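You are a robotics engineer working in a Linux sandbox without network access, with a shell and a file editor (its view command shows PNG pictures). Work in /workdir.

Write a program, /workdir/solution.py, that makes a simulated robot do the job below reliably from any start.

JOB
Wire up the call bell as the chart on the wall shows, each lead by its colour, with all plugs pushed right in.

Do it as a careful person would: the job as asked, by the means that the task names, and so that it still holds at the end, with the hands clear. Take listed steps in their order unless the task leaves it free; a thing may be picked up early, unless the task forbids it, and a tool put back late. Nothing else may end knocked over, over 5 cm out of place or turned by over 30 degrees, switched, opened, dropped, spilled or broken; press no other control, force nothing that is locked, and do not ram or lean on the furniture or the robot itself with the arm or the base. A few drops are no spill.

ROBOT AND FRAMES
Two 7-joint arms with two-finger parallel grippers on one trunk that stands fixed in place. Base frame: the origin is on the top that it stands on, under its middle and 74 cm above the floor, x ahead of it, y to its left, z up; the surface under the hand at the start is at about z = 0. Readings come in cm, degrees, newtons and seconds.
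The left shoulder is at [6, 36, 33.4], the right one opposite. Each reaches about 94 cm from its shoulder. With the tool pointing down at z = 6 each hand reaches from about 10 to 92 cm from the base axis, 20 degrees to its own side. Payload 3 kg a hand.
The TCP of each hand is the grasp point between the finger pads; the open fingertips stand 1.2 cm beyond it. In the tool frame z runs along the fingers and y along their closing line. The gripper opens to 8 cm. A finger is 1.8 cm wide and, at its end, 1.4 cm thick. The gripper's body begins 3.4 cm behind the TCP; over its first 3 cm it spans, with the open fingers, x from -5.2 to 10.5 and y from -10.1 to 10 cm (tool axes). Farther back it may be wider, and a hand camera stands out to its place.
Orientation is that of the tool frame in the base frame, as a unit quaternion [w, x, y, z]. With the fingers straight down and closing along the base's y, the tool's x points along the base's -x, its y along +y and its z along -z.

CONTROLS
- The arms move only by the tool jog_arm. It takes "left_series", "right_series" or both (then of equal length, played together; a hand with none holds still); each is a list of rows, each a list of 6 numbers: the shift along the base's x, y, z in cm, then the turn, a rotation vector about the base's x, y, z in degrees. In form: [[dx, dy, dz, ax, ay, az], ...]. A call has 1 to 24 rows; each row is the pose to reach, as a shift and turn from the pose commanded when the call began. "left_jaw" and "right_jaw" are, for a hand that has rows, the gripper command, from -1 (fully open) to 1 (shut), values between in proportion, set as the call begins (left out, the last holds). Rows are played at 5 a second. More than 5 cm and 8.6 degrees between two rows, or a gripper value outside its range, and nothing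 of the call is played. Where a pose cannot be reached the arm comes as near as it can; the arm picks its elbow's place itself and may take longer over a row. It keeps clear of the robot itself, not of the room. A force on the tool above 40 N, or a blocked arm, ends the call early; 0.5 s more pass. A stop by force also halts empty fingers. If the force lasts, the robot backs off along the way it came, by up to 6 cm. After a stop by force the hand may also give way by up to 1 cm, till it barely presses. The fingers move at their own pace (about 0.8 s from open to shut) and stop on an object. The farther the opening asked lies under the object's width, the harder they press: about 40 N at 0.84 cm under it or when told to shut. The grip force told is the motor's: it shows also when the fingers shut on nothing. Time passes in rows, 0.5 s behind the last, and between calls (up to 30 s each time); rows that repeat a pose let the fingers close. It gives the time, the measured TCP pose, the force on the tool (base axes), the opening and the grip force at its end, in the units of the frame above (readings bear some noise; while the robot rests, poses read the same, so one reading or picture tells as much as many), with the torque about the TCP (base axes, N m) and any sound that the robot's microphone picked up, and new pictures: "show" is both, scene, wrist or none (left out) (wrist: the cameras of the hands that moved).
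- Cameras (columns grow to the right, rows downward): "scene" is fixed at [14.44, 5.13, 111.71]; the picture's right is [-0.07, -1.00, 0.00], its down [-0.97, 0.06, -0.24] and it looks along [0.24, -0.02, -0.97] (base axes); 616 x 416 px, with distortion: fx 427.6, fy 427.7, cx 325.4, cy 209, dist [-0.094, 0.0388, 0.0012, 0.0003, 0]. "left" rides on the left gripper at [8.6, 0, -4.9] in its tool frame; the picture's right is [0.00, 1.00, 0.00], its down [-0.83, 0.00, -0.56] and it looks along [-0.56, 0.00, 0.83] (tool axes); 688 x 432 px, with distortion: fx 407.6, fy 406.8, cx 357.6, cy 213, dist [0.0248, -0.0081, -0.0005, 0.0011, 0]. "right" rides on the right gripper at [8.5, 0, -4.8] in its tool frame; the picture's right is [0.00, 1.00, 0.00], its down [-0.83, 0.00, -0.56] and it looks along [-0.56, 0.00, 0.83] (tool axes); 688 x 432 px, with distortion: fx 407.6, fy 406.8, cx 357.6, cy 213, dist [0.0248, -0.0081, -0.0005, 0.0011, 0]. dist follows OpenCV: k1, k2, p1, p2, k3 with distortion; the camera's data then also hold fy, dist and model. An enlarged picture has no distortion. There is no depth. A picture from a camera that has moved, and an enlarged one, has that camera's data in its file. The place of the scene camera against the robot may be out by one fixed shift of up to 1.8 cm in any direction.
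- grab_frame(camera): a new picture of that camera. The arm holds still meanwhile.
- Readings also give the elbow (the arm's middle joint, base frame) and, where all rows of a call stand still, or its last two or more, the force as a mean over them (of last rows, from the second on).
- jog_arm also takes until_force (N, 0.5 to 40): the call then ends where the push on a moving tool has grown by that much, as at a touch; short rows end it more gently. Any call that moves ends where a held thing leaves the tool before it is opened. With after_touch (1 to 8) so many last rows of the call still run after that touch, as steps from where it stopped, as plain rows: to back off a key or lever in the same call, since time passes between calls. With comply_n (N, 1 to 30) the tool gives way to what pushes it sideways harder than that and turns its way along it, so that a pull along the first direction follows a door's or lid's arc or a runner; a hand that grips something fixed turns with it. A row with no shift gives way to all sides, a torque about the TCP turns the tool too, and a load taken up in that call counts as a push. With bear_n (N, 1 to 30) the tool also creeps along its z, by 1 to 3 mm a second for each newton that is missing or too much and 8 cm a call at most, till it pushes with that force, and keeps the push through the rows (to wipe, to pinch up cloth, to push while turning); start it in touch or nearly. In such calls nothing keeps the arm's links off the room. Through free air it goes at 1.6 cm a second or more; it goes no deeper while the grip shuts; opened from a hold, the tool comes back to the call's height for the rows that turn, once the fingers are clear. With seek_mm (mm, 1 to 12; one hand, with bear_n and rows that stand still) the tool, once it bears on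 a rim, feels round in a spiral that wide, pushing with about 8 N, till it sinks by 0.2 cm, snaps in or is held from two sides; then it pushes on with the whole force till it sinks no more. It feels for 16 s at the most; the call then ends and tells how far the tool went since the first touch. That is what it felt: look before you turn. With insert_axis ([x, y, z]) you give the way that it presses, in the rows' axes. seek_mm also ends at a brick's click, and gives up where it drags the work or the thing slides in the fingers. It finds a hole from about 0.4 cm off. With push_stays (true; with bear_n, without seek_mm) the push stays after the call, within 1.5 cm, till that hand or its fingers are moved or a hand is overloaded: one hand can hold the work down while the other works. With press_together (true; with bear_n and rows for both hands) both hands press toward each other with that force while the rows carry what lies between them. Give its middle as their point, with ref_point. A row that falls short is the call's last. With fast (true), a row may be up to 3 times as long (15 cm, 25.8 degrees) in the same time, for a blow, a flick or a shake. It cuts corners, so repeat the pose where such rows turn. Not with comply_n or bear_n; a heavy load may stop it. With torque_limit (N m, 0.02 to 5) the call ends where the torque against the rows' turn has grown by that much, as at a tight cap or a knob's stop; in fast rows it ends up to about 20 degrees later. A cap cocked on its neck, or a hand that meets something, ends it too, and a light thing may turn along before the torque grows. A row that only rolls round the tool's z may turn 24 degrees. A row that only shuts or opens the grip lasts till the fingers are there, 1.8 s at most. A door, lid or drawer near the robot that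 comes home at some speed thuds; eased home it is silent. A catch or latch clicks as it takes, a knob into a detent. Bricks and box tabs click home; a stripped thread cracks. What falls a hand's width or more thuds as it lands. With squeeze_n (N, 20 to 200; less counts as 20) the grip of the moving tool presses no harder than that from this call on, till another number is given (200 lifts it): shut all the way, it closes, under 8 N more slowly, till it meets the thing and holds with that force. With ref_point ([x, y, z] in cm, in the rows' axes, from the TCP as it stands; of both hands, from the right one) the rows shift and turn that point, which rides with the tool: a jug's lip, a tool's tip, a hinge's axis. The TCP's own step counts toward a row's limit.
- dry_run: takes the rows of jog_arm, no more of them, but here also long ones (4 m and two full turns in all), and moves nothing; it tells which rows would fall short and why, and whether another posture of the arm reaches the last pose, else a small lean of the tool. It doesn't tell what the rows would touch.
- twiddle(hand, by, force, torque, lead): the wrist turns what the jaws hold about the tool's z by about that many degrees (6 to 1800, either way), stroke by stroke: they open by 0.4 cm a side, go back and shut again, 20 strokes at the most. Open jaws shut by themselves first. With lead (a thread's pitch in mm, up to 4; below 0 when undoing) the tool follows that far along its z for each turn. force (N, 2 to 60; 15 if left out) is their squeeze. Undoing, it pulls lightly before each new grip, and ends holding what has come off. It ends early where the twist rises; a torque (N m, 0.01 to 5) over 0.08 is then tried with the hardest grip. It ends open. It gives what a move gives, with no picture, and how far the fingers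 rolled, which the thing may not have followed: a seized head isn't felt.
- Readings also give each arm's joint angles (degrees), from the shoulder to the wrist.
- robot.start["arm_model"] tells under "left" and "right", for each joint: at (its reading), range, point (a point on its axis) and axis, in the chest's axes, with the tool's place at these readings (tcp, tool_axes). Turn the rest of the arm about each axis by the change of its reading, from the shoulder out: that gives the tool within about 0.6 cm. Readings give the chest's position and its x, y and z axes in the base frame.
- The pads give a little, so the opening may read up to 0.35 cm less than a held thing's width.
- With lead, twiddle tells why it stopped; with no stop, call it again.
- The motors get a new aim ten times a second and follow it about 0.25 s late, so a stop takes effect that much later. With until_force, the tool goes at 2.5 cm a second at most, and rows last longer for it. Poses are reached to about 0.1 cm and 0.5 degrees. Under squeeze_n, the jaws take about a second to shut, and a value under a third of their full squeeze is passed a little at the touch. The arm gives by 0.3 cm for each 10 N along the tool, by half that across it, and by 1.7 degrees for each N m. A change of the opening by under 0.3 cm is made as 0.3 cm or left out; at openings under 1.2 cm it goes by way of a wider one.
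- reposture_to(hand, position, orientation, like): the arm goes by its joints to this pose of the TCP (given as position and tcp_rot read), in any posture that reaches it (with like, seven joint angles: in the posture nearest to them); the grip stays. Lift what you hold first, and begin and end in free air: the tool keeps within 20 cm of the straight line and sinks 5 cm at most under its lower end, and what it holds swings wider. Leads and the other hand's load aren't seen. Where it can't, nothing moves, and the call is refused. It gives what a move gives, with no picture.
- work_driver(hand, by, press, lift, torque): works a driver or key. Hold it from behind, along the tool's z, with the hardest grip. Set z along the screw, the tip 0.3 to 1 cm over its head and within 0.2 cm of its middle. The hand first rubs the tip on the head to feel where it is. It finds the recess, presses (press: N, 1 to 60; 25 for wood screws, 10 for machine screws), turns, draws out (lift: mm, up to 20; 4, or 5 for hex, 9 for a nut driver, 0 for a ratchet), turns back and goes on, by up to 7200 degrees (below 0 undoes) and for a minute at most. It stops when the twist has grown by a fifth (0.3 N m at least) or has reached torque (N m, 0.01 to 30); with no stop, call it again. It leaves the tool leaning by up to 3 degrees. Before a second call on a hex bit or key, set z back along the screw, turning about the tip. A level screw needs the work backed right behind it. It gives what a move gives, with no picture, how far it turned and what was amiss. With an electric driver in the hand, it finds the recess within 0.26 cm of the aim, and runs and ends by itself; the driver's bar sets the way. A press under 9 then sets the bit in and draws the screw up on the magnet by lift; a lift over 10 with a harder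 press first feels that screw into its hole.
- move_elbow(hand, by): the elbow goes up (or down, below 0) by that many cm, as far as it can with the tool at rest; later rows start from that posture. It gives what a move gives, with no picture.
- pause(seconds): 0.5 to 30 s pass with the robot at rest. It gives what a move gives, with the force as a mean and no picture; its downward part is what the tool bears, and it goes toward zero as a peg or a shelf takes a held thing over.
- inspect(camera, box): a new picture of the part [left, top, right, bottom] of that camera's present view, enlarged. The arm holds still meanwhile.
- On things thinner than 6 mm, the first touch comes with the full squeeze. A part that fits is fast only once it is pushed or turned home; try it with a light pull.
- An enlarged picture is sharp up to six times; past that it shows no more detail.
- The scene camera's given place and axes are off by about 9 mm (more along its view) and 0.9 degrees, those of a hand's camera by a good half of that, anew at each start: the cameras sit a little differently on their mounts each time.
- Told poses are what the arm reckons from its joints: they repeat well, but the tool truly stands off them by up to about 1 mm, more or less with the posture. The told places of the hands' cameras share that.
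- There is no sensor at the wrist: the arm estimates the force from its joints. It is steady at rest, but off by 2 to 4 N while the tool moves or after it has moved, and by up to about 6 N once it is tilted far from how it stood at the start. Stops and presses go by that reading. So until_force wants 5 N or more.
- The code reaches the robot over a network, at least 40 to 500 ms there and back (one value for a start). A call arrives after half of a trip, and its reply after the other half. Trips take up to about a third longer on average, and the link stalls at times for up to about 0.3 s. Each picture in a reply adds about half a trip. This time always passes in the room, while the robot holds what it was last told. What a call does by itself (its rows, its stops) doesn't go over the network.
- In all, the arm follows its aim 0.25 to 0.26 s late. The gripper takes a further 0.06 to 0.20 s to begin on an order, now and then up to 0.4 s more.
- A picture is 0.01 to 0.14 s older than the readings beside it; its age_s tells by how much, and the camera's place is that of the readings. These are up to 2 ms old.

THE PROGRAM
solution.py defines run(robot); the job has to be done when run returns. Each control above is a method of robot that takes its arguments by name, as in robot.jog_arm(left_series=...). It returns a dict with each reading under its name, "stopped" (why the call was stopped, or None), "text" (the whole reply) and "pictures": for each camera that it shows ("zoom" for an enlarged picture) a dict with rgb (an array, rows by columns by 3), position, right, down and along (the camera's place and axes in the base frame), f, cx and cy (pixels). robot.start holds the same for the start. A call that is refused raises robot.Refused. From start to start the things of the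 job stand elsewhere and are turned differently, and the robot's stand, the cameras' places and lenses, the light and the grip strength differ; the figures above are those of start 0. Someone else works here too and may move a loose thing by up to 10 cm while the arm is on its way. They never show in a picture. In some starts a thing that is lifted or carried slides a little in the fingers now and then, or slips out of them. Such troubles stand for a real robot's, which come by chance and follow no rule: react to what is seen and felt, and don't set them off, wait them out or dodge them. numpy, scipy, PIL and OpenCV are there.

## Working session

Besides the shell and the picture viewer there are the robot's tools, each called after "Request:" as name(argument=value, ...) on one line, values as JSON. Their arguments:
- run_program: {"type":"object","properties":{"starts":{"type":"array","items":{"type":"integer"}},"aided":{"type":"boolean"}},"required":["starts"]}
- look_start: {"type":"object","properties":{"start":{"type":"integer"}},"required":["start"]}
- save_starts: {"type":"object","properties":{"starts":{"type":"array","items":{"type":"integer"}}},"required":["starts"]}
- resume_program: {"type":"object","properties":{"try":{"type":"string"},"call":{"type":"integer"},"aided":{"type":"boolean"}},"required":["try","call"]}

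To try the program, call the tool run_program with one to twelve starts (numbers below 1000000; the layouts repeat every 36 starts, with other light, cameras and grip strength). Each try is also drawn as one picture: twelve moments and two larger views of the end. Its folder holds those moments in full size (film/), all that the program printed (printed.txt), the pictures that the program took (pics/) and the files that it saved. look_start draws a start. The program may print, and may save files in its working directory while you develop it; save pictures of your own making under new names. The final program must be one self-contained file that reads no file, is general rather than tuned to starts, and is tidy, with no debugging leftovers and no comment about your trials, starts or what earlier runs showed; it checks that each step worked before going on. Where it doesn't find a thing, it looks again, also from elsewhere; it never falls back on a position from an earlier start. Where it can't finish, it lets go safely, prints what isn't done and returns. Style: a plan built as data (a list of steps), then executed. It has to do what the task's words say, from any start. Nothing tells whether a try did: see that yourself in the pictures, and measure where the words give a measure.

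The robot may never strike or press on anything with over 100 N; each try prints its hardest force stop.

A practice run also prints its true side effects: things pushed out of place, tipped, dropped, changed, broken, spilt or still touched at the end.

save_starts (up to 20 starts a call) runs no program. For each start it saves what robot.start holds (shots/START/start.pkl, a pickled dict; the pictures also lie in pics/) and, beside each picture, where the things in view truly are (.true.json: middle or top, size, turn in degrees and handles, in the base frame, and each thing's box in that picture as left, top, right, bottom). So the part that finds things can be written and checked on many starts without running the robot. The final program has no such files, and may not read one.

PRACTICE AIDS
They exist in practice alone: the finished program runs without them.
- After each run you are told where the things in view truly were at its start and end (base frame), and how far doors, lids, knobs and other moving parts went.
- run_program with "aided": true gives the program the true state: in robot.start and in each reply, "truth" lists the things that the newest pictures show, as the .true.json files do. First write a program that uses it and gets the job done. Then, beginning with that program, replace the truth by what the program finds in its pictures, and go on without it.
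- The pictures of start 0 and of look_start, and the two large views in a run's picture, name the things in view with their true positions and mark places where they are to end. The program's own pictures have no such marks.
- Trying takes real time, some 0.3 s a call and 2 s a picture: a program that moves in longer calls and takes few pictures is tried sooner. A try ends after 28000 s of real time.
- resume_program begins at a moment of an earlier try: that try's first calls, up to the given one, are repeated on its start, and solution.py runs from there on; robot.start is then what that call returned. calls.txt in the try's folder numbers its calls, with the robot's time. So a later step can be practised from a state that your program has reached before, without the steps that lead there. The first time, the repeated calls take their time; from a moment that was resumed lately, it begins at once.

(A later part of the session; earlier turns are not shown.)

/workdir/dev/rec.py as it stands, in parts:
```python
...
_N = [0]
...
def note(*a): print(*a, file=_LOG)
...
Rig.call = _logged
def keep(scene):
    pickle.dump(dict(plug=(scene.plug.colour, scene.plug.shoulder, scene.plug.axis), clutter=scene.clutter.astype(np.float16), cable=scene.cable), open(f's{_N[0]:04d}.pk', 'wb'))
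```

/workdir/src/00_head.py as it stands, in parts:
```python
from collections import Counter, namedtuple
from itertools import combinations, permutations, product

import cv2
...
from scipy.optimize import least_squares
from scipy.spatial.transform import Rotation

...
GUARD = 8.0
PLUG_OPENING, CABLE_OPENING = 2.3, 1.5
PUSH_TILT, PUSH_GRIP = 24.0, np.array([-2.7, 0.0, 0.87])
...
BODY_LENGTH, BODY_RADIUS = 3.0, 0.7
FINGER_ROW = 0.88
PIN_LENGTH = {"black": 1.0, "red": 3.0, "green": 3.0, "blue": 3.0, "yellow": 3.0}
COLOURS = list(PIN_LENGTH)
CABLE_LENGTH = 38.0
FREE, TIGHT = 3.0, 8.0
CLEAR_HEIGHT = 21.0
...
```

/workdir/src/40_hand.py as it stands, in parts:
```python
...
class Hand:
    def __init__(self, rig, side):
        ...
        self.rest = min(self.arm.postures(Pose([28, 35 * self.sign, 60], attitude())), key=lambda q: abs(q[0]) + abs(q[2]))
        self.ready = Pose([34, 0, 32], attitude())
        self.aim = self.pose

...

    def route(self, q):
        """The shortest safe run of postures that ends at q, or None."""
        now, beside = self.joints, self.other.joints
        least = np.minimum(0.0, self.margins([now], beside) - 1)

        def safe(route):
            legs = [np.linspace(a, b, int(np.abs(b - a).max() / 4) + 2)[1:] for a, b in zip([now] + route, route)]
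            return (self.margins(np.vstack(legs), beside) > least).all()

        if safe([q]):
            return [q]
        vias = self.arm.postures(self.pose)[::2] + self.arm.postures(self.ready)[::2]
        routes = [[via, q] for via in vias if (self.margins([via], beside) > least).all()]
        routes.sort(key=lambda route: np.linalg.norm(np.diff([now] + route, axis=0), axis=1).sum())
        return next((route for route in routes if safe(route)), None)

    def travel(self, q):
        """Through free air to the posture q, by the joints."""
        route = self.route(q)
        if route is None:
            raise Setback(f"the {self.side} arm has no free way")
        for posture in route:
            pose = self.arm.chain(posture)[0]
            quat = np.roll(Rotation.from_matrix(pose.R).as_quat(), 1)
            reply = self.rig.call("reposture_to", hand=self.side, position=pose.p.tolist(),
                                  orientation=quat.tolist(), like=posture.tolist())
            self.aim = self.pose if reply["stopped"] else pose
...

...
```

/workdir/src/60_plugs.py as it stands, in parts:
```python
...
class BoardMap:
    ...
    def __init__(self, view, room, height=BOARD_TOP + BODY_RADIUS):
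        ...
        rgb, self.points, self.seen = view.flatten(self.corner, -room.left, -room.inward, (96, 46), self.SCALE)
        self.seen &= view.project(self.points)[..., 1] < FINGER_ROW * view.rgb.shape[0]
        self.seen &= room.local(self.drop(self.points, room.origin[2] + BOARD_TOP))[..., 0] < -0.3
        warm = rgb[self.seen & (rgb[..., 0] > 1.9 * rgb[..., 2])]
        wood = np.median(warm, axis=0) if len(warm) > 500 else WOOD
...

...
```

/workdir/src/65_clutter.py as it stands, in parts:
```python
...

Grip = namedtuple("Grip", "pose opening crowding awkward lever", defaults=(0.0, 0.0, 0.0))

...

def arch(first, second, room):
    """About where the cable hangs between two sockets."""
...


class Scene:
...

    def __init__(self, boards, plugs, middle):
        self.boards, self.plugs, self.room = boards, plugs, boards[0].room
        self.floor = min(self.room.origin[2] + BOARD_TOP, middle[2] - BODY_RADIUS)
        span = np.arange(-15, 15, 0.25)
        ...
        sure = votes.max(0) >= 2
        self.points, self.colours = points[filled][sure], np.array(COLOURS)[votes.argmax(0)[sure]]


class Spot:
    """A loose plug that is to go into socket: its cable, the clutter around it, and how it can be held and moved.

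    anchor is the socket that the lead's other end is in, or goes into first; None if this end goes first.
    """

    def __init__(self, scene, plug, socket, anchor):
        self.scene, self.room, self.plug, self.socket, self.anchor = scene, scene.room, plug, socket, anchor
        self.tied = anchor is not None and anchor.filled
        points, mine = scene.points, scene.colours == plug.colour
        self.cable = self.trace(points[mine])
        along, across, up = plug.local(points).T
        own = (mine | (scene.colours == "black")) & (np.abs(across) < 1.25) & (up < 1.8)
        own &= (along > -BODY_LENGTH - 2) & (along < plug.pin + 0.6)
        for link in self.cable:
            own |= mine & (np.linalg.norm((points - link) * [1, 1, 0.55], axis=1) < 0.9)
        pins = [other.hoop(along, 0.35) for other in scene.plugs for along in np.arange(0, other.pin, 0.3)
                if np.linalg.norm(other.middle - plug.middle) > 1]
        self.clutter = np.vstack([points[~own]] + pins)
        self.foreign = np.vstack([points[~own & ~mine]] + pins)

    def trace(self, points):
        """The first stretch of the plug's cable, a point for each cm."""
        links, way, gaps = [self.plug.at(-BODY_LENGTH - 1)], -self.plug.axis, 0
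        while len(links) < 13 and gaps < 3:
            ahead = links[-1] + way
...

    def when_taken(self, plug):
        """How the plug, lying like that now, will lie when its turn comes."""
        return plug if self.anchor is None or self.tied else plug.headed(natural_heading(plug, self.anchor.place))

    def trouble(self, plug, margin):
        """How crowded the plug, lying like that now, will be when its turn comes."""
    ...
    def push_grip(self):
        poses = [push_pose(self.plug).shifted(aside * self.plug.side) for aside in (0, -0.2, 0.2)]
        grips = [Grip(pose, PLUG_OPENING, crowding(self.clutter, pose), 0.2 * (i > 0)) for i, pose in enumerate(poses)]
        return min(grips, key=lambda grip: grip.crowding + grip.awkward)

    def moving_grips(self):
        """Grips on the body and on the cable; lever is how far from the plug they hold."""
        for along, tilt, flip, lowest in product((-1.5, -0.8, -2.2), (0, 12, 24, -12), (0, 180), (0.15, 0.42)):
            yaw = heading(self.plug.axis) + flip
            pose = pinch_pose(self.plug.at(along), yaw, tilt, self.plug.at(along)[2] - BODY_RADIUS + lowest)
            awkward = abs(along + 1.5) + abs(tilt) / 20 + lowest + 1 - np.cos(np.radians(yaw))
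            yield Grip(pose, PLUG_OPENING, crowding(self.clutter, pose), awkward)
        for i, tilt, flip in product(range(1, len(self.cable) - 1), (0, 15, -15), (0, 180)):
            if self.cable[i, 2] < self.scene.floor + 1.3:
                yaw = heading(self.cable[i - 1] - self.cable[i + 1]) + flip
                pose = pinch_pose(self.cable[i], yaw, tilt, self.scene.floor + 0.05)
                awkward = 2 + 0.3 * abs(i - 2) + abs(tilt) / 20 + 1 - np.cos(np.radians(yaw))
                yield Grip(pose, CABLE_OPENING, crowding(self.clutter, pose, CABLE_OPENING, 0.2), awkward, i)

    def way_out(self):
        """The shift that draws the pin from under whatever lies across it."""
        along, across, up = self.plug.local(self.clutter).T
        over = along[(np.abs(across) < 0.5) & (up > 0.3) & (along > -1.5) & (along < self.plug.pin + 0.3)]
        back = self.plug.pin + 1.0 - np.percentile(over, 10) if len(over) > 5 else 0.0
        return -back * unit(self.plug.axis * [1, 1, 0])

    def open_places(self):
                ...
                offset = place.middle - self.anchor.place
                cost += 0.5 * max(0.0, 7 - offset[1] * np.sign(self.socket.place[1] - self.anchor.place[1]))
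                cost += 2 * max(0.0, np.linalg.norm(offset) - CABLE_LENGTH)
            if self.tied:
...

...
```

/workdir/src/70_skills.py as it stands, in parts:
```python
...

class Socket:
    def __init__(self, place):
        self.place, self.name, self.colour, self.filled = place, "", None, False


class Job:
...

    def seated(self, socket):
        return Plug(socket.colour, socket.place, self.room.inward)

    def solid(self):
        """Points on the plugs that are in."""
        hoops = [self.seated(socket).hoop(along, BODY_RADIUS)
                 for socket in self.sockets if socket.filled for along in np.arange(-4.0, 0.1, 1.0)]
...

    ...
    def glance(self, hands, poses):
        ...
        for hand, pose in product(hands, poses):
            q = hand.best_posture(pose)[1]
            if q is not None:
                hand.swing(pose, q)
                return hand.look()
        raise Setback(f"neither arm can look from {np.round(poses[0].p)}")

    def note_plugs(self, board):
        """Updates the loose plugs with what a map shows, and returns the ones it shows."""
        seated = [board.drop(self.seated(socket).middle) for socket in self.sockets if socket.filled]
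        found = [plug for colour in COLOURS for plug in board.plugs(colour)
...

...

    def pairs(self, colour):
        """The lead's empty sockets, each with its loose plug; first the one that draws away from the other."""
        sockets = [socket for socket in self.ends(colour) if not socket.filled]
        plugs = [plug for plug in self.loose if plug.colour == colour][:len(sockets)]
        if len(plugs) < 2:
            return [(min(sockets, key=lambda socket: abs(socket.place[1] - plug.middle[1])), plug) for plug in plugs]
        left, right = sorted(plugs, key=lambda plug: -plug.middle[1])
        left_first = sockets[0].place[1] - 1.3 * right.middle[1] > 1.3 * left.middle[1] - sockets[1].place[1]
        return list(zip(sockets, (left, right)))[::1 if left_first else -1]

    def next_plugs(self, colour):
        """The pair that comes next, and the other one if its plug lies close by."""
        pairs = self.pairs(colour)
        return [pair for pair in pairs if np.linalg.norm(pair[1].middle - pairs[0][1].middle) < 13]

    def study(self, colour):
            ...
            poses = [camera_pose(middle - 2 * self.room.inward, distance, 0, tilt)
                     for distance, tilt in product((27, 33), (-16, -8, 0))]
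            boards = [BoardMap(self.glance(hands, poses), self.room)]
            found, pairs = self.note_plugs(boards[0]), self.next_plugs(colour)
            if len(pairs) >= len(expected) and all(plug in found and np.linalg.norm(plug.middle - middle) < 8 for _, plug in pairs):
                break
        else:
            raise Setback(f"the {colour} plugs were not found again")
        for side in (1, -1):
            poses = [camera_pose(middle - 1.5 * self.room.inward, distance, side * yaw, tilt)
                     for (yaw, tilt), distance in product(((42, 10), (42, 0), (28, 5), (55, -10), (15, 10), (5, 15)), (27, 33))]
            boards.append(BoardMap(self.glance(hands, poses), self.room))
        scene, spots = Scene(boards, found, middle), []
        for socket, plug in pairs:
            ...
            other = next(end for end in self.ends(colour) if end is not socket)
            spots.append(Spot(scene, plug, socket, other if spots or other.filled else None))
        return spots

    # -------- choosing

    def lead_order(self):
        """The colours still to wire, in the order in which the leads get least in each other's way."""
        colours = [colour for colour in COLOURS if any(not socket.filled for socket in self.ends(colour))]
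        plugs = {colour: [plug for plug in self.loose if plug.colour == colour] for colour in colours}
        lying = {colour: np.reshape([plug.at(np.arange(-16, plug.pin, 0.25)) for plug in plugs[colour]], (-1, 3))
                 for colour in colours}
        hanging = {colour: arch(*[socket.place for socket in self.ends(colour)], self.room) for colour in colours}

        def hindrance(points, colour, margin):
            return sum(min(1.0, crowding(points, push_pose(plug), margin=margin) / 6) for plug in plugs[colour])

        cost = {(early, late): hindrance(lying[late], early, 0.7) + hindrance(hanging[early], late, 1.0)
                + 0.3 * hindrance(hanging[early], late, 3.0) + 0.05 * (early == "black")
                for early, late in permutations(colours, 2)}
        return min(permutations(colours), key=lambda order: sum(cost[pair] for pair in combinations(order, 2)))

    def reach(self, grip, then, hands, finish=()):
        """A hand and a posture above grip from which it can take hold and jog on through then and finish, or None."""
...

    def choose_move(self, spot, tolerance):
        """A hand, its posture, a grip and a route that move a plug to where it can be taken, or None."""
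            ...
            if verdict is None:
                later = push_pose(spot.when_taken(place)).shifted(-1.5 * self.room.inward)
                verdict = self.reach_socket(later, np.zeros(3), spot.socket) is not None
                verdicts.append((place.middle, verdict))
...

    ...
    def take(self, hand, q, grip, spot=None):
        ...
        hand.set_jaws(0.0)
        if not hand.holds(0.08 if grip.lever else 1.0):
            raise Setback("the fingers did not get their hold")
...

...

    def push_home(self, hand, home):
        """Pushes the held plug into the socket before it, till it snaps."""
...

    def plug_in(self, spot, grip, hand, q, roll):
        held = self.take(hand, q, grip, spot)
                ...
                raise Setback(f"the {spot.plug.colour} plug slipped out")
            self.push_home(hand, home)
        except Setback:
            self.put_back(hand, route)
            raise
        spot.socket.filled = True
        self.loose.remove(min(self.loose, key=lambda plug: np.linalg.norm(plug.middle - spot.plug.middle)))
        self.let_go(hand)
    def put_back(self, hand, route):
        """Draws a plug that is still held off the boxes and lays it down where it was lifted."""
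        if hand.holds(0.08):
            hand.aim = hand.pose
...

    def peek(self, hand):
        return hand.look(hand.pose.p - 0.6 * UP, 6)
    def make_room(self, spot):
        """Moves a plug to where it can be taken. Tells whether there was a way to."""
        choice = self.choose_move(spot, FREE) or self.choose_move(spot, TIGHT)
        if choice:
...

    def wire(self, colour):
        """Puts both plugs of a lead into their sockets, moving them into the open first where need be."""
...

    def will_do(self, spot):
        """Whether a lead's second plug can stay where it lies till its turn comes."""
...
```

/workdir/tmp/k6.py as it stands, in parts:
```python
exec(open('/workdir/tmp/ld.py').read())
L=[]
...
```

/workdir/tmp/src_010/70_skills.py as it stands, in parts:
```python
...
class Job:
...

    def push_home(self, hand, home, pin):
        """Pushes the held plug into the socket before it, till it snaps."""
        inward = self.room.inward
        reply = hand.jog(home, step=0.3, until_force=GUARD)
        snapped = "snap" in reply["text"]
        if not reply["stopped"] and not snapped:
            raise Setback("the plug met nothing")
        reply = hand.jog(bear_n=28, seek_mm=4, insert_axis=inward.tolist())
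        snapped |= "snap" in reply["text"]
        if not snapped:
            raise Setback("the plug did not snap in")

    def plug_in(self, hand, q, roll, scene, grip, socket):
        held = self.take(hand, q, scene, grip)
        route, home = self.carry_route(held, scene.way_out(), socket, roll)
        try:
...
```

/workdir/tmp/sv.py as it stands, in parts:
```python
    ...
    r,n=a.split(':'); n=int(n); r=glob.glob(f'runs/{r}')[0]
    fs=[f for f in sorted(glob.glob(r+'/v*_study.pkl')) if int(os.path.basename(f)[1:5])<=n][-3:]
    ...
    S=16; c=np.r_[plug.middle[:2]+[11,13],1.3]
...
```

```bash
cd /workdir && rm -rf tmp/src_011 && cp -r src tmp/src_011 && python3 - <<'E'
import re
def sub(f,a,b,n=1):
    s=open(f).read(); assert s.count(a)>=1,(f,a); open(f,'w').write(s.replace(a,b) if n==0 else s.replace(a,b,n))
H='src/00_head.py'
sub(H,'from collections import Counter, namedtuple\n','from collections import Counter, namedtuple\nfrom heapq import heappop, heappush\n')
sub(H,'from scipy.spatial.transform','from scipy.spatial.distance import cdist\nfrom scipy.spatial.transform')
sub(H,'FINGER_ROW = 0.88\n','FINGERTIPS = np.array([0.0, 2.75, 9.2])\n')
sub(H,'CABLE_LENGTH = 38.0\n','CABLE_LENGTH, TETHER = 38.0, 31.0\nWAYPOINTS = [(34, 0, 32), (30, 16, 36), (30, -16, 36), (24, 0, 46)]\nSIDE_VIEWS = [(110, 0), (135, 0), (90, 0), (65, 0), (42, 10), (42, 0), (28, 5), (15, 10), (5, 15)]\nHOME_GAP = 0.3\n')

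F='src/40_hand.py'
sub(F,'        self.ready = Pose([34, 0, 32], attitude())\n','        self.waypoints = [q for place in WAYPOINTS for q in self.arm.postures(Pose(place, attitude()))[::3]]\n        self.trail = []\n')
s=open(F).read()
a=s.index('    def route(self, q):'); b=s.index('    def travel(self, q):')
s=s[:a]+'''    def route(self, q):
        """The shortest safe run of postures that ends at q, or None."""
        now, beside = self.joints, self.other.joints
        least = np.minimum(0.0, self.margins([now], beside) - 1)

        def safe(*ends):
            return all((self.margins([posture], beside) > least).all()
                       for posture in np.linspace(*ends, int(np.abs(ends[1] - ends[0]).max() / 4) + 2)[1:])

        if safe(now, q):
            return [q]
        vias = self.arm.postures(self.pose)[::2] + self.waypoints + self.trail[-6:]
        nodes = [now, q] + [via for via in vias if safe(via, via)]
        lengths = cdist(nodes, nodes) + 40
        queue, reached = [(0.0, 0.0, (0, 0))], set()
        while queue:
            _, length, path = heappop(queue)
            if path[-1] not in reached and (path[-1] == 0 or safe(nodes[path[-2]], nodes[path[-1]])):
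                if path[-1] == 1:
                    return [nodes[i] for i in path[2:]]
                reached.add(path[-1])
                for i, step in enumerate(lengths[path[-1]]):
                    heappush(queue, (length + step + lengths[i, 1], length + step, path + (i,)))
        return None

'''+s[b:]
s=s.replace('''            quat = np.roll(Rotation.from_matrix(pose.R).as_quat(), 1)
''','''            quat = np.roll(Rotation.from_matrix(pose.R).as_quat(), 1)
            self.trail.append(self.joints)
''')
open(F,'w').write(s)

P='src/60_plugs.py'
sub(P,'''        self.seen &= view.project(self.points)[..., 1] < FINGER_ROW * view.rgb.shape[0]
        self.seen &= room.local(self.drop(self.points, room.origin[2] + BOARD_TOP))[..., 0] < -0.3
''','''        self.seen &= view.project(self.points)[..., 1] < view.project(view.told[0] + FINGERTIPS @ view.told[1])[1]
        for level in (BOARD_TOP, BOXES_TOP):
            self.seen &= room.local(self.drop(self.points, room.origin[2] + level))[..., 0] < -0.3
''')

C='src/65_clutter.py'
sub(C,'Grip = namedtuple("Grip", "pose opening crowding awkward lever", defaults=(0.0, 0.0, 0.0))','Grip = namedtuple("Grip", "pose opening least crowding awkward lever", defaults=(PLUG_OPENING, 1.0, 0.0, 0.0, 0.0))')
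sub(C,'''def arch(first''','''def tethered(plug, anchor):
    """About how a loose plug comes to lie once the lead's other end is in the socket at anchor."""
    offset = (plug.middle - anchor) * [1, 1, 0]
    dragged = plug.headed(0, offset * (min(1.0, TETHER / np.linalg.norm(offset)) - 1))
    return dragged.headed(natural_heading(dragged, anchor))


def arch(first''')
sub(C,'''    def __init__(self, boards, plugs, middle):
        self.boards, self.plugs, self.room = boards, plugs, boards[0].room
''','''    def __init__(self, boards, middle, plugs, solid):
        self.boards, self.plugs, self.solid, self.room = boards, plugs, solid, boards[0].room
''')
sub(C,'''np.array(COLOURS)[votes.argmax(0)[sure]]
''','''np.array(COLOURS)[votes.argmax(0)[sure]]

    def shadowed(self, line, radius):
        """In how many of the maps each point falls on the image of a round thing along the points line."""
        return sum(cdist(board.drop(self.points), board.drop(line)).min(1) < 1.2 * radius + 0.25 for board in self.boards)
''')
s=open(C).read()
a=s.index('    anchor is the socket that'); b=s.index('    def trace(self')
s=s[:a]+'''    anchor is the socket that the lead's other end is in, or goes into first; None if this end goes first.
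    """

    def __init__(self, scene, plug, socket, anchor, partner=None):
        self.scene, self.room, self.plug, self.socket, self.anchor = scene, scene.room, plug, socket, anchor
        self.tied = anchor is not None and anchor.filled
        self.flank = np.sign(plug.middle[1] - (partner.middle if partner else (anchor or socket).place)[1])
        points, mine = scene.points, scene.colours == plug.colour
        self.cable = self.trace(points[mine])
        along, across, up = plug.local(points).T
        own = (np.abs(across) < 1.25) & (up < 1.8) & (along > -BODY_LENGTH - 2) & (along < plug.pin + 0.6)
        links = np.vstack([plug.at(-BODY_LENGTH), self.cable])
        line = np.linspace(links[:-1], links[1:], 4).reshape(-1, 3)
        own |= scene.shadowed(plug.at(np.linspace(-BODY_LENGTH, 0, 10)), BODY_RADIUS) + scene.shadowed(line, 0.2) >= 2
        own &= mine | (scene.colours == "black")
        own |= mine & (cdist(points * [1, 1, 0.55], line * [1, 1, 0.55]).min(1) < 0.9)
        known = [scene.solid] + [other.hoop(along, 0.35) for other in scene.plugs for along in np.arange(0, other.pin, 0.3)
                                 if np.linalg.norm(other.middle - plug.middle) > 1]
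        self.clutter = np.vstack([points[~own]] + known)
        self.foreign = np.vstack([points[~own & ~mine]] + known)

'''+s[b:]
s=s.replace('else plug.headed(natural_heading(plug, self.anchor.place))\n\n    def trouble','else tethered(plug, self.anchor.place)\n\n    def trouble')
s=s.replace('Grip(pose, PLUG_OPENING, crowding(self.clutter, pose), 0.2 * (i > 0))','Grip(pose, crowding=crowding(self.clutter, pose), awkward=0.2 * (i > 0))')
a=s.index('    def moving_grips(self):'); b=s.index('    def way_out(self):')
s=s[:a]+'''    def moving_grips(self):
        """Grips on the body, the pin and the cable; lever is how much limp cable lies between them and the plug."""
        def grips(point, way, lowest, opening, least, awkward, lever=0, skew=0):
            for tilt, flip in product((0, 12, 24, -12), (0, 180)):
                yaw = heading(way) + flip + skew
                pose = pinch_pose(point, yaw, tilt, lowest)
                yield Grip(pose, opening, least, crowding(self.clutter, pose, opening, 0.1 if least > 0.5 else 0.2),
                           awkward + abs(tilt) / 20 + 1 - np.cos(np.radians(yaw)), lever)

        plug, floor = self.plug, self.scene.floor
        for along, lift in product((-1.5, -0.8, -2.2), (0.15, 0.42)):
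            yield from grips(plug.at(along), plug.axis, plug.at(along)[2] - BODY_RADIUS + lift, PLUG_OPENING, 1.0,
                             abs(along + 1.5) + lift)
        for along in np.arange(1.5, plug.pin, 0.7):
            yield from grips(plug.at(along), plug.axis, plug.at(along)[2] - 0.55, CABLE_OPENING, THIN, 1.0 + 0.6 * along)
        for i, skew in product(range(1, len(self.cable) - 1), (0, 28, -28)):
            if self.cable[i, 2] < floor + 1.3:
                yield from grips(self.cable[i], self.cable[i - 1] - self.cable[i + 1], floor + 0.05,
                                 PLUG_OPENING if skew else CABLE_OPENING, THIN, 2 + 0.3 * abs(i - 2) + abs(skew) / 14, i, skew)

'''+s[b:]
s=s.replace("7 - offset[1] * np.sign(self.socket.place[1] - self.anchor.place[1]))","7 - offset[1] * self.flank)")
s=s.replace("cost += 2 * max(0.0, np.linalg.norm(offset) - CABLE_LENGTH)","cost += 2 * max(0.0, np.linalg.norm(offset) - (TETHER + 3 if self.tied else CABLE_LENGTH))")
open(C,'w').write(s)
sub(H,'PLUG_OPENING, CABLE_OPENING = 2.3, 1.5','PLUG_OPENING, CABLE_OPENING, THIN = 2.3, 1.5, 0.08')

S='src/70_skills.py'
s=open(S).read()
s=s.replace('''        self.place, self.name, self.colour, self.filled = place, "", None, False
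''','''        self.place, self.name, self.colour, self.gap = place, "", None, None

    @property
    def filled(self):
        return self.gap is not None

    @property
    def done(self):
        return self.filled and self.gap < HOME_GAP
''').replace('class Socket:\n','class Socket:\n    """gap is how far a plug still stands out of it, or None if it is empty."""\n\n')
s=s.replace('''    def seated(self, socket):
        return Plug(socket.colour, socket.place, self.room.inward)
''','''    def seated(self, socket, gap=0.0):
        return Plug(socket.colour, socket.place - gap * self.room.inward, self.room.inward)
''')
s=s.replace("self.seated(socket).hoop(along, BODY_RADIUS)","self.seated(socket, socket.gap).hoop(along, BODY_RADIUS)")
s=s.replace("board.drop(self.seated(socket).middle)","board.drop(self.seated(socket, socket.gap).middle)")
s=s.replace('''            q = hand.best_posture(pose)[1]
            if q is not None:
                hand.swing(pose, q)
                return hand.look()
''','''            q = hand.best_posture(pose)[1]
            if q is not None:
                hand.other.park()
                if hand.route(q):
                    hand.swing(pose, q)
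                    return hand.look()
''')
a=s.index('    def pairs(self, colour):'); b=s.index('    def next_plugs(self')
s=s[:a]+'''    def pairs(self, colour):
        """The lead's empty sockets, each with a loose plug, in the order that disturbs the second plug least."""
        def disturbance(pairs):
            (socket, first), (other, second) = pairs
            flank = np.sign(second.middle[1] - first.middle[1])
            aside = flank * (second.middle[1] - socket.place[1])
            return 3 * max(0.0, 7 - aside) + max(0.0, aside - 14) + CROSSING * (flank * (other.place[1] - socket.place[1]) < 0)

        sockets = [socket for socket in self.ends(colour) if not socket.filled]
        plugs = [plug for plug in self.loose if plug.colour == colour][:len(sockets)]
        if len(plugs) < 2:
            return [(min(sockets, key=lambda socket: abs(socket.place[1] - plug.middle[1])), plug) for plug in plugs]
        return min((list(zip(*order)) for order in product(permutations(sockets), permutations(plugs))), key=disturbance)

'''+s[b:]
s=s.replace("product((27, 33), (-16, -8, 0))]","product((27, 33), (-8, -16, 0))]")
s=s.replace('''for _, plug in pairs):
                break
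        else:''','''for _, plug in pairs):
                break
            self.loose = [plug for plug in self.loose if all(plug is not lost for _, lost in expected)]
        else:''')
s=s.replace("for (yaw, tilt), distance in product(((42, 10), (42, 0), (28, 5), (55, -10), (15, 10), (5, 15)), (27, 33))]","for (yaw, tilt), distance in product(SIDE_VIEWS, (27, 33))]")
s=s.replace("Scene(boards, found, middle), []","Scene(boards, middle, found, self.solid()), []")
s=s.replace("spots.append(Spot(scene, plug, socket, other if spots or other.filled else None))","spots.append(Spot(scene, plug, socket, other if spots or other.filled else None, spots[0].plug if spots else None))")
s=s.replace('''        return spots

''','''        return spots

    def check(self, sockets):
        """Measures from straight above how far the plugs stand out of some sockets."""
        while sockets:
            group = [socket for socket in sockets if sockets[0].place[1] - socket.place[1] < 15]
            sockets = sockets[len(group):]
            middle = np.mean([socket.place for socket in group], axis=0)
            Rs = [attitude(self.room.yaw + 180, tilt) for tilt in (-14, -22, -6)]
            poses = [Pose(middle - 0.8 * self.room.inward + height * UP - R @ CAMERA_PLACE, R)
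                     for height, R in product((22, 26), Rs)]
            board = BoardMap(self.glance(self.hands_for(middle[1]), poses), self.room, middle[2])
            for socket in group:
                fits = [fit_plug(self.seated(socket, gap), [board]) for gap in np.arange(0, PIN_LENGTH[socket.colour], 0.9)]
                plug, fit = max(fits, key=lambda entry: entry[1])
                along, across, _ = self.seated(socket).local(plug.shoulder)
                inside = fit > 0.55 and abs(across) < 0.6 and -along < plug.pin and plug.axis @ self.room.inward > 0.95
                socket.gap = max(0.0, -along) if inside else None
                note("   CHECK", socket.colour, round(socket.place[1]), round(fit, 2), round(-along, 2), round(across, 2), round(heading(plug.axis)), socket.gap is not None)

''')
s=s.replace('''        plugs = {colour: [plug for plug in self.loose if plug.colour == colour] for colour in colours}
        lying = {colour: np.reshape([plug.at(np.arange(-16, plug.pin, 0.25)) for plug in plugs[colour]], (-1, 3))
                 for colour in colours}
''','''        pairs = {colour: self.pairs(colour) for colour in colours}
        plugs = {colour: [tethered(plug, pairs[colour][0][0].place) if second else plug
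                          for second, (_, plug) in enumerate(pairs[colour])] for colour in colours}
        lying = {colour: np.reshape([plug.at(np.arange(-16, plug.pin, 0.25)) for _, plug in pairs[colour]], (-1, 3))
                 for colour in colours}
''')
s=s.replace("def choose_move(self, spot, tolerance):","def choose_move(self, spot, tolerance, doubt):")
s=s.replace(".shifted(-1.5 * self.room.inward)\n                verdict",".shifted(-doubt * self.room.inward)\n                verdict")
s=s.replace("self.choose_move(spot, FREE) or self.choose_move(spot, TIGHT)","self.choose_move(spot, FREE, 1.5) or self.choose_move(spot, TIGHT, 0.0)")
s=s.replace("hand.holds(0.08 if grip.lever else 1.0)","hand.holds(grip.least)").replace("hand.holds(0.08)","hand.holds(THIN)")
a=s.index('    def push_home(self'); b=s.index('    def plug_in(self')
s=s[:a]+'''    def push_home(self, hand, home, pin):
        """Pushes the held plug into the socket before it, till it snaps."""
        inward = self.room.inward
        heard = hand.jog(home, step=0.3, until_force=GUARD)["text"]
        if (home.p - hand.pose.p) @ inward > pin - 0.2 and "snap" not in heard:
            heard = hand.jog(bear_n=14, seek_mm=5, insert_axis=inward.tolist())["text"]
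        for force in (24, 36):
            if "snap" not in heard and (home.p - hand.pose.p) @ inward < pin - 0.2:
                beyond = hand.pose.shifted(((home.p - hand.pose.p) @ inward + force / 14) * inward)
                heard = hand.jog(beyond, step=0.2, until_force=force)["text"]
                hand.jog(hand.pose.shifted(-0.02 * inward))
        if "snap" not in heard:
            raise Setback("the plug did not snap in")

'''+s[b:]
s=s.replace('''            self.push_home(hand, home)
        except Setback:
            self.put_back(hand, route)
            raise
        spot.socket.filled = True
''','''            self.push_home(hand, home, spot.plug.pin)
        except Setback:
            self.put_back(hand, route)
            self.let_go(hand)
            self.check([spot.socket])
            raise
        spot.socket.gap = 0.0
''')
s=s.replace('''    def peek(self''','''    def press_in(self, socket):
        """Takes hold of a plug that stands out of its socket and pushes it home."""
        grip, home = Grip(push_pose(self.seated(socket, socket.gap))), push_pose(self.seated(socket))
        choice = self.reach(grip.pose.shifted(-0.6 * self.room.inward), [], self.hands_for(socket.place[1]), [home])
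        if choice is None:
            raise Setback(f"neither arm reaches the {socket.name} socket")
        try:
            self.take(*choice, grip)
            self.push_home(choice[0], home, np.inf)
        finally:
            self.let_go(choice[0])
            self.check([socket])

    def peek(self''')
a=s.index('    def wire(self'); b=s.index('    def will_do(self')
s=s[:a]+'''    def plug_next(self, colour):
        """Puts a lead's next plug into its socket, after moving it or its partner into the open where need be."""
        for moves in range(6):
            spot, *others = self.study(colour)
            grip = spot.push_grip()
            choice = self.reach_socket(grip.pose, spot.way_out(), spot.socket)
            note("   plug", colour, np.round(spot.plug.shoulder, 1), round(heading(spot.plug.axis)), "to", round(spot.socket.place[1]), "push", round(grip.crowding, 1), choice and (choice[0].side, choice[2]),
                 "out", np.round(spot.way_out(), 1), "cable", len(spot.cable), [(np.round(o.plug.shoulder, 1), round(heading(o.when_taken(o.plug).axis)), round(o.trouble(o.plug, 0.1), 1)) for o in others])
            keep(self, [spot] + others)
            if choice is None or grip.crowding > (FREE if moves < 2 else TIGHT) or self.mishaps[colour] > 1:
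                self.mishaps[colour] = min(self.mishaps[colour], 1)
                if self.make_room(spot):
                    continue
            if moves < 3 and others and not self.will_do(others[0]) and self.make_room(others[0]):
                continue
            if choice is None or grip.crowding > TIGHT:
                break
            self.mishaps[colour] += 1
            self.plug_in(spot, grip, *choice)
            self.mishaps[colour] = 0
            return
        raise Setback(f"a {colour} plug lies where it cannot be taken")

    def wire(self, colour):
        """Gets both plugs of a lead home."""
        for _ in self.ends(colour):
            for socket in self.ends(colour):
                if socket.filled and not socket.done:
                    self.press_in(socket)
            if not all(socket.filled for socket in self.ends(colour)):
                self.plug_next(colour)

'''+s[b:]
s=s.replace("if any(not socket.filled for socket in self.ends(colour))]","if not all(socket.done for socket in self.ends(colour))]")
open(S,'w').write(s)
open(H,'a').write('CROSSING = 4.0\n')

R='dev/rec.py'
s=open(R).read(); a=s.index('def keep(')
s=s[:a]+'''def keep(job, spots):
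    P = lambda p: (p.colour, p.shoulder, p.axis)
    pickle.dump(dict(plug=P(spots[0].plug), clutter=spots[0].clutter.astype(np.float16), cable=spots[0].cable,
                     spots=[(P(s.plug), job.sockets.index(s.socket)) for s in spots], found=[P(p) for p in spots[0].scene.plugs],
                     sockets=[vars(s) for s in job.sockets], loose=[P(p) for p in job.loose], room=(job.room.origin, job.room.yaw),
                     mounts=[h.mount for h in job.hands]), open(f's{_N[0]:04d}.pk', 'wb'))
'''
open(R,'w').write(s)
E
cat tmp/fake.py | head -60
```

```text
import sys,pickle,numpy as np,os
src=open('solution.py').read(); G={}; exec(src,G)
class Fake:
    class Refused(Exception): pass
    def __init__(s,n):
        s.start=pickle.load(open(f'/workdir/shots/{n}/start.pkl','rb')); s.st=dict(s.start); s.A={h:G['Linkage'](s.start,h) for h in('left','right')}
    def set(s,h,q):
        p=s.A[h].chain(np.array(q))[0]; s.st=dict(s.st); s.st['pictures']={}
        s.st[h+'_position']=np.round(p.p,2).tolist(); s.st[h+'_tcp_rot']=np.roll(G['Rotation'].from_matrix(p.R).as_quat(),1); s.st[h+'_joint angles']=q; return s.st
    def reposture_to(s,hand,position,orientation,like): return s.set(hand,like)
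    def jog_arm(s,**k):
        h='left' if 'left_series' in k else 'right'; q=np.array(s.st[h+'_joint angles']); p=s.A[h].chain(q)[0]
        return s.set(h,s.A[h].follow(q,[G['Pose'](p.p+r[:3],G['rotmat'](r[3:])@p.R) for r in k[h+'_series']])[-1])
    def grab_frame(s,camera):
        r=dict(s.st); r['pictures']={camera:s.start['pictures'][camera]}; return r
os.chdir('tmp'); os.makedirs('f',exist_ok=True); os.chdir('f')
for n in sys.argv[1:]: G['run'](Fake(int(n)))
```

```bash
cd /workdir && sed -i 's/and -along < plug.pin and/and -along < 0.8 * plug.pin and/' src/70_skills.py && cat > dev/e9.py <<'E'
PAIRS = [('blue', 9), ('blue', 3), ('yellow', 10), ('yellow', 5), ('red', 7), ('red', 2), ('green', 6), ('green', 4), ('black', 1), ('black', 0)]
def run(robot):
    job = Job(robot); job.park(); job.survey()
    note(np.round([s.place for s in job.sockets], 2).tolist())
    for c, k in PAIRS: job.sockets[k].colour = c
    for rnd in range(2):
        try:
            job.scan_board()
            order = job.lead_order(); note('ORDER', order)
            for c in order:
                for t in range(3):
                    note('=====', c, t)
                    try:
                        job.wire(c); break
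                    except Setback as e:
                        note('SETBACK', e); print(c, str(e)[:90])
                        for h in job.hands:
                            if h.pose.p[2] < 16: job.let_go(h)
                        if 'cannot be taken' in str(e): break
            job.check([s for s in job.sockets if s.colour])
        except Setback as e:
            note('SETBACK outer', e); print('outer', e)
        if all(s.done for s in job.sockets if s.colour): break
    print('done', sum(s.done for s in job.sockets), 'calls', _N[0], 'cpu', round(time.process_time()))
    try: job.scan_board(); job.park()
    except Setback as e: print('end', e)
E
cat > tmp/rp.py <<'E'
# replay helpers
exec(open('/workdir/tmp/ld.py').read())
import re
def note(*a): print(*a)
class FakeRobot:
    class Refused(Exception): pass
    def __init__(s,n): s.start=pickle.load(open(f'/workdir/shots/{n%36}/start.pkl','rb'))
PAIRS = [('blue', 9), ('blue', 3), ('yellow', 10), ('yellow', 5), ('red', 7), ('red', 2), ('green', 6), ('green', 4), ('black', 1), ('black', 0)]
YS=[30.5,19.5,14,9.5,5,0.5,-7.5,-12,-16.5,-21,-25.5]
def layout_job(n,job=None):
    job=job or Job(FakeRobot(n)); sh=5 if n%36 in (4,19,25,29) else 0
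    job.sockets=[Socket(np.array([50.5,y+sh,5.1])) for y in YS]; job.rig.room=Room((50.5,2.5+sh,0),0,0)
    for c,k in PAIRS: job.sockets[k].colour=c
    job.loose=[Plug(c,s,a) for c,s,a,_ in truth(n)]
    return job
def replay(a):
    r,n=a.split(':'); n=int(n); r=glob.glob(f'/workdir/runs/{r}')[0]
    job=Job(FakeRobot(int(re.findall(r'start(\d+)',r)[0])))
    s=pickle.load(open(f'{r}/s{n:04d}.pk','rb'))
    job.rig.room=Room(*s['room'],0); job.loose=[Plug(*p) for p in s['loose']]
    for d in s['sockets']:
        k=Socket(d['place']); vars(k).update(d); job.sockets.append(k)
    fs=[f for f in sorted(glob.glob(r+'/v*_study.pkl')) if int(os.path.basename(f)[1:5])<=n][-3:]
    views=[loadv(f) for f in fs]; job.rig.state=views[-1].state
    boards=[BoardMap(v,job.room) for v in views]
    pl=[Plug(*p) for p,_ in s['spots']]
    scene=Scene(boards,np.mean([p.middle for p in pl],0),[Plug(*p) for p in s['found']],job.solid()); spots=[]
    for p,(_,k) in zip(pl,s['spots']):
        k=job.sockets[k]; other=next(e for e in job.ends(p.colour) if e is not k)
        spots.append(Spot(scene,p,k,other if spots or other.filled else None,spots[0].plug if spots else None))
    return job,spots,views
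E
cat > tmp/t1.py <<'E'
exec(open('/workdir/tmp/rp.py').read())
t=time.time(); job=Job(FakeRobot(0)); print(time.time()-t,[len(h.waypoints) for h in job.hands])
for n in range(36):
    layout_job(n,job)
    print(n,len(job.loose),' '.join(c[:3]+':'+','.join('%d/%d>%d'%(p.middle[0],p.middle[1],s.place[1]) for s,p in job.pairs(c)) for c in job.lead_order()))
E
python3 tmp/t1.py
```

```text
0.772066593170166 [46, 46]
0 10 red:43/-4>-12,43/2>14 yel:38/-15>-25,38/-9>0 gre:39/8>5,42/14>-7 blu:37/-19>-21,37/-26>9 bla:28/25>30,30/18>19
1 10 yel:42/0>0,43/-6>-25 red:33/-4>-12,32/2>14 gre:43/7>5,41/14>-7 blu:42/-20>-21,42/-27>9 bla:45/26>30,45/19>19
2 10 red:43/7>14,42/0>-12 blu:34/-20>-21,37/-27>9 yel:31/-6>0,31/-13>-25 gre:31/6>5,33/13>-7 bla:37/25>30,39/18>19
3 10 yel:40/-16>-25,38/-9>0 red:32/-3>-12,32/2>14 gre:40/6>5,40/13>-7 blu:37/-20>-21,38/-27>9 bla:37/30>30,37/23>19
4 10 yel:35/-3>5,34/-10>-20 red:34/0>-7,34/7>19 bla:40/29>35,42/22>24 gre:36/11>10,36/18>-2 blu:32/-14>-16,31/-21>14
5 10 red:39/-3>-12,38/3>14 gre:38/8>5,36/15>-7 blu:41/-18>-21,42/-25>9 yel:31/-16>-25,31/-9>0 bla:29/19>30,29/12>19
6 10 yel:42/-7>0,41/-14>-25 red:32/-5>-12,31/1>14 gre:43/7>5,43/14>-7 blu:30/-18>-21,30/-12>9 bla:31/23>30,31/16>19
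7 10 red:39/-3>-12,41/2>14 yel:38/-8>0,36/-14>-25 gre:42/6>5,42/13>-7 blu:42/-21>-21,42/-27>9 bla:42/25>30,42/18>19
8 10 red:38/-4>-12,38/2>14 yel:39/-8>0,40/-14>-25 gre:39/7>5,39/14>-7 blu:35/-20>-21,35/-27>9 bla:38/29>30,37/22>19
9 9 red:36/-3>-12,37/3>14 blu:42/-19>-21,41/-25>9 yel:36/-8>0,34/-15>-25 gre:36/9>5,39/15>-7 bla:43/28>30
10 10 red:42/5>14,42/-1>-12 blu:39/-18>-21,38/-25>9 yel:31/-3>0,32/-8>-25 gre:36/9>5,37/16>-7 bla:43/28>30,43/21>19
11 10 yel:43/-9>0,43/-15>-25 red:36/-5>-12,37/1>14 gre:33/6>5,34/13>-7 blu:37/-20>-21,37/-27>9 bla:36/28>30,36/21>19
12 10 yel:40/-15>-25,41/-9>0 red:37/-3>-12,38/3>14 gre:40/11>5,43/17>-7 blu:37/-20>-21,38/-27>9 bla:35/24>30,32/18>19
13 10 red:37/-4>-12,34/1>14 gre:42/6>5,43/13>-7 blu:38/-20>-21,39/-27>9 yel:36/-15>-25,34/-10>0 bla:40/23>30,37/18>19
14 10 red:41/-4>-12,40/2>14 gre:41/6>5,40/13>-7 blu:42/-18>-21,43/-11>9 yel:29/-15>-25,32/-10>0 bla:29/25>30,31/19>19
15 10 yel:41/-8>0,38/-15>-25 red:33/-3>-12,35/3>14 gre:38/7>5,39/13>-7 blu:37/-19>-21,38/-26>9 bla:42/24>30,39/18>19
16 10 yel:43/-8>0,43/-15>-25 red:39/-3>-12,37/2>14 gre:34/8>5,36/14>-7 blu:42/-21>-21,43/-27>9 bla:41/28>30,37/23>19
17 10 red:40/-3>-12,40/3>14 yel:38/-15>-25,39/-9>0 gre:36/7>5,37/12>-7 blu:40/-21>-21,40/-28>9 bla:38/24>30,41/18>19
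18 10 red:38/-2>-12,40/3>14 yel:38/-16>-25,36/-9>0 gre:29/8>5,34/12>-7 blu:40/-20>-21,40/-27>9 bla:32/25>30,33/19>19
19 10 red:40/0>-7,41/7>19 blu:38/-19>-16,40/-12>14 yel:27/-2>5,30/-9>-20 bla:41/31>35,43/25>24 gre:31/14>10,30/22>-2
20 10 red:42/-3>-12,39/2>14 gre:30/6>5,32/12>-7 blu:44/-18>-21,44/-25>9 yel:32/-15>-25,33/-9>0 bla:38/25>30,37/18>19
21 10 red:43/-5>-12,43/1>14 blu:36/-24>-21,37/-17>9 yel:30/-2>0,32/-8>-25 gre:35/6>5,39/13>-7 bla:33/17>19,33/10>30
22 10 red:40/-3>-12,37/2>14 yel:38/-9>0,35/-14>-25 gre:37/8>5,36/15>-7 blu:41/-20>-21,41/-27>9 bla:29/23>30,28/17>19
23 10 red:42/9>14,43/3>-12 blu:40/-24>-21,41/-17>9 yel:33/-7>0,34/-14>-25 gre:32/0>-7,33/7>5 bla:43/29>30,42/22>19
24 10 yel:37/-9>0,39/-15>-25 red:32/-3>-12,32/3>14 gre:42/9>5,43/16>-7 blu:31/-20>-21,31/-26>9 bla:37/25>30,35/18>19
25 6 red:33/0>-7,34/7>19 gre:43/16>10,42/22>-2 blu: yel: bla:32/29>35,34/23>24
26 10 red:37/-4>-12,36/2>14 gre:43/6>5,42/13>-7 blu:42/-20>-21,40/-26>9 yel:35/-8>0,35/-15>-25 bla:35/18>19,31/8>30
27 10 yel:44/-3>0,42/-9>-25 red:36/-4>-12,36/2>14 gre:41/6>5,41/12>-7 blu:43/-23>-21,44/-16>9 bla:29/23>30,30/16>19
28 10 red:41/-3>-12,43/3>14 blu:42/-19>-21,43/-12>9 yel:32/-8>0,34/-15>-25 gre:29/6>5,31/12>-7 bla:31/24>30,31/17>19
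29 10 gre:41/17>10,43/23>-2 red:30/14>19,31/7>-7 blu:41/-17>-16,39/-22>14 yel:28/-11>-20,29/-3>5 bla:36/28>35,34/22>24
30 10 yel:43/-4>0,44/-11>-25 red:43/7>14,41/1>-12 gre:29/0>-7,31/4>5 blu:36/-18>-21,34/-12>9 bla:34/18>19,34/11>30
31 10 red:36/-3>-12,38/3>14 yel:35/-8>0,36/-14>-25 gre:44/9>5,43/16>-7 blu:35/-20>-21,38/-26>9 bla:43/28>30,45/22>19
32 10 red:41/-5>-12,40/1>14 gre:36/7>5,34/13>-7 blu:40/-21>-21,43/-15>9 yel:33/-16>-25,32/-9>0 bla:39/27>30,41/21>19
33 10 red:41/-3>-12,43/3>14 yel:43/-9>0,42/-15>-25 gre:42/9>5,42/16>-7 blu:42/-19>-21,42/-26>9 bla:38/26>30,36/20>19
34 10 bla:46/24>30,44/18>19 red:40/-5>-12,39/1>14 yel:40/-8>0,39/-15>-25 gre:41/6>5,41/13>-7 blu:41/-21>-21,41/-28>9
35 10 red:44/-4>-12,43/2>14 gre:33/8>5,32/15>-7 blu:42/-19>-21,41/-26>9 yel:35/-16>-25,35/-9>0 bla:39/29>30,40/23>19
```

```bash
cd /workdir && cat src/*.py dev/rec.py dev/e9.py > solution.py && python3 -m pyflakes solution.py 2>/dev/null | head; python3 -c "import ast;ast.parse(open('/workdir/solution.py').read())"
```

```text
(no output)
```

Request:
run_program(starts=[8,1], aided=true)

```text
start 8: the program ran to its end; ended at 1007 s after 408 calls; force stops 0; side effects: none; picture: runs/012_start8/film.png
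truly, at the start (base frame, cm): black lead middle [26.4, 25.8, 0.9]; black plug middle [38.0, 29.0, 1.3], turned -91.0 degrees; black plug middle [37.9, 22.2, 1.3], turned -91.0 degrees; green lead middle [28.0, 12.1, 0.9]; green plug middle [40.9, 14.3, 1.3], turned -95.0 degrees; green plug middle [40.2, 7.5, 1.3], turned -95.0 degrees; red lead middle [27.0, 0.6, 0.9]; red plug middle [39.9, 2.3, 1.3], turned -98.0 degrees; red plug middle [39.0, -4.4, 1.3], turned -98.0 degrees; yellow lead middle [28.5, -12.6, 0.9]; yellow plug middle [40.7, -8.1, 1.3], turned -85.0 degrees; yellow plug middle [41.3, -14.9, 1.3], turned -85.0 degrees; blue lead middle [24.3, -24.1, 0.8]; blue plug middle [36.8, -20.6, 1.3], turned -89.0 degrees; blue plug middle [36.9, -27.3, 1.3], turned -89.0 degrees
truly, at the end (base frame, cm): black lead middle [37.7, 25.3, 2.9]; black plug middle [49.0, 30.5, 5.1], turned -90.0 degrees; black plug middle [49.0, 19.5, 5.1], turned -91.0 degrees; green lead middle [39.2, -0.6, 3.0]; green plug middle [50.0, -7.5, 5.1], turned -90.0 degrees; green plug middle [50.0, 5.0, 5.1], turned -90.0 degrees; red lead middle [39.6, 1.0, 2.9]; red plug middle [50.0, 14.0, 5.1], turned -90.0 degrees; red plug middle [50.0, -12.0, 5.1], turned -90.0 degrees; yellow lead middle [39.6, -12.8, 2.8]; yellow plug middle [50.0, 0.5, 5.1], turned -90.0 degrees; yellow plug middle [50.0, -25.5, 5.1], turned -90.0 degrees; blue lead middle [41.8, -5.7, 4.0]; blue plug middle [50.0, -21.0, 5.1], turned -90.0 degrees; blue plug middle [50.0, 9.5, 5.1], turned -90.0 degrees
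done 10 calls 398 cpu 69

start 1: the program ran to its end; ended at 957 s after 399 calls; force stops 1, the hardest at 40 N; side effects: none; picture: runs/012_start1/film.png
truly, at the start (base frame, cm): black lead middle [34.1, 23.7, 0.9]; black plug middle [45.9, 26.1, 1.3], turned -95.0 degrees; black plug middle [45.3, 19.3, 1.3], turned -95.0 degrees; green lead middle [31.2, 9.0, 0.9]; green plug middle [42.9, 14.8, 1.3], turned -79.0 degrees; green plug middle [44.2, 8.1, 1.3], turned -79.0 degrees; red lead middle [21.9, -4.4, 0.8]; red plug middle [33.3, 2.3, 1.3], turned -74.0 degrees; red plug middle [34.8, -4.4, 1.3], turned -75.0 degrees; yellow lead middle [31.8, -5.8, 0.9]; yellow plug middle [43.2, 0.4, 1.3], turned -77.0 degrees; yellow plug middle [44.8, -6.2, 1.3], turned -77.0 degrees; blue lead middle [31.2, -23.6, 0.9]; blue plug middle [43.9, -20.6, 1.3], turned -92.0 degrees; blue plug middle [43.7, -27.4, 1.3], turned -92.0 degrees
truly, at the end (base frame, cm): black lead middle [37.7, 25.2, 2.8]; black plug middle [49.0, 30.5, 5.0], turned -90.0 degrees; black plug middle [49.0, 19.5, 5.1], turned -91.0 degrees; green lead middle [39.2, -1.1, 2.7]; green plug middle [50.0, -7.5, 5.1], turned -90.0 degrees; green plug middle [50.0, 5.0, 5.1], turned -90.0 degrees; red lead middle [39.7, 1.8, 2.8]; red plug middle [50.0, 14.0, 5.1], turned -90.0 degrees; red plug middle [50.0, -12.0, 5.1], turned -90.0 degrees; yellow lead middle [40.4, -10.8, 2.9]; yellow plug middle [50.0, 0.5, 5.1], turned -90.0 degrees; yellow plug middle [50.0, -25.5, 5.1], turned -90.0 degrees; blue lead middle [40.8, -6.2, 3.5]; blue plug middle [50.0, 9.5, 5.1], turned -90.0 degrees; blue plug middle [50.0, -21.0, 5.1], turned -90.0 degrees
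done 10 calls 389 cpu 64
```

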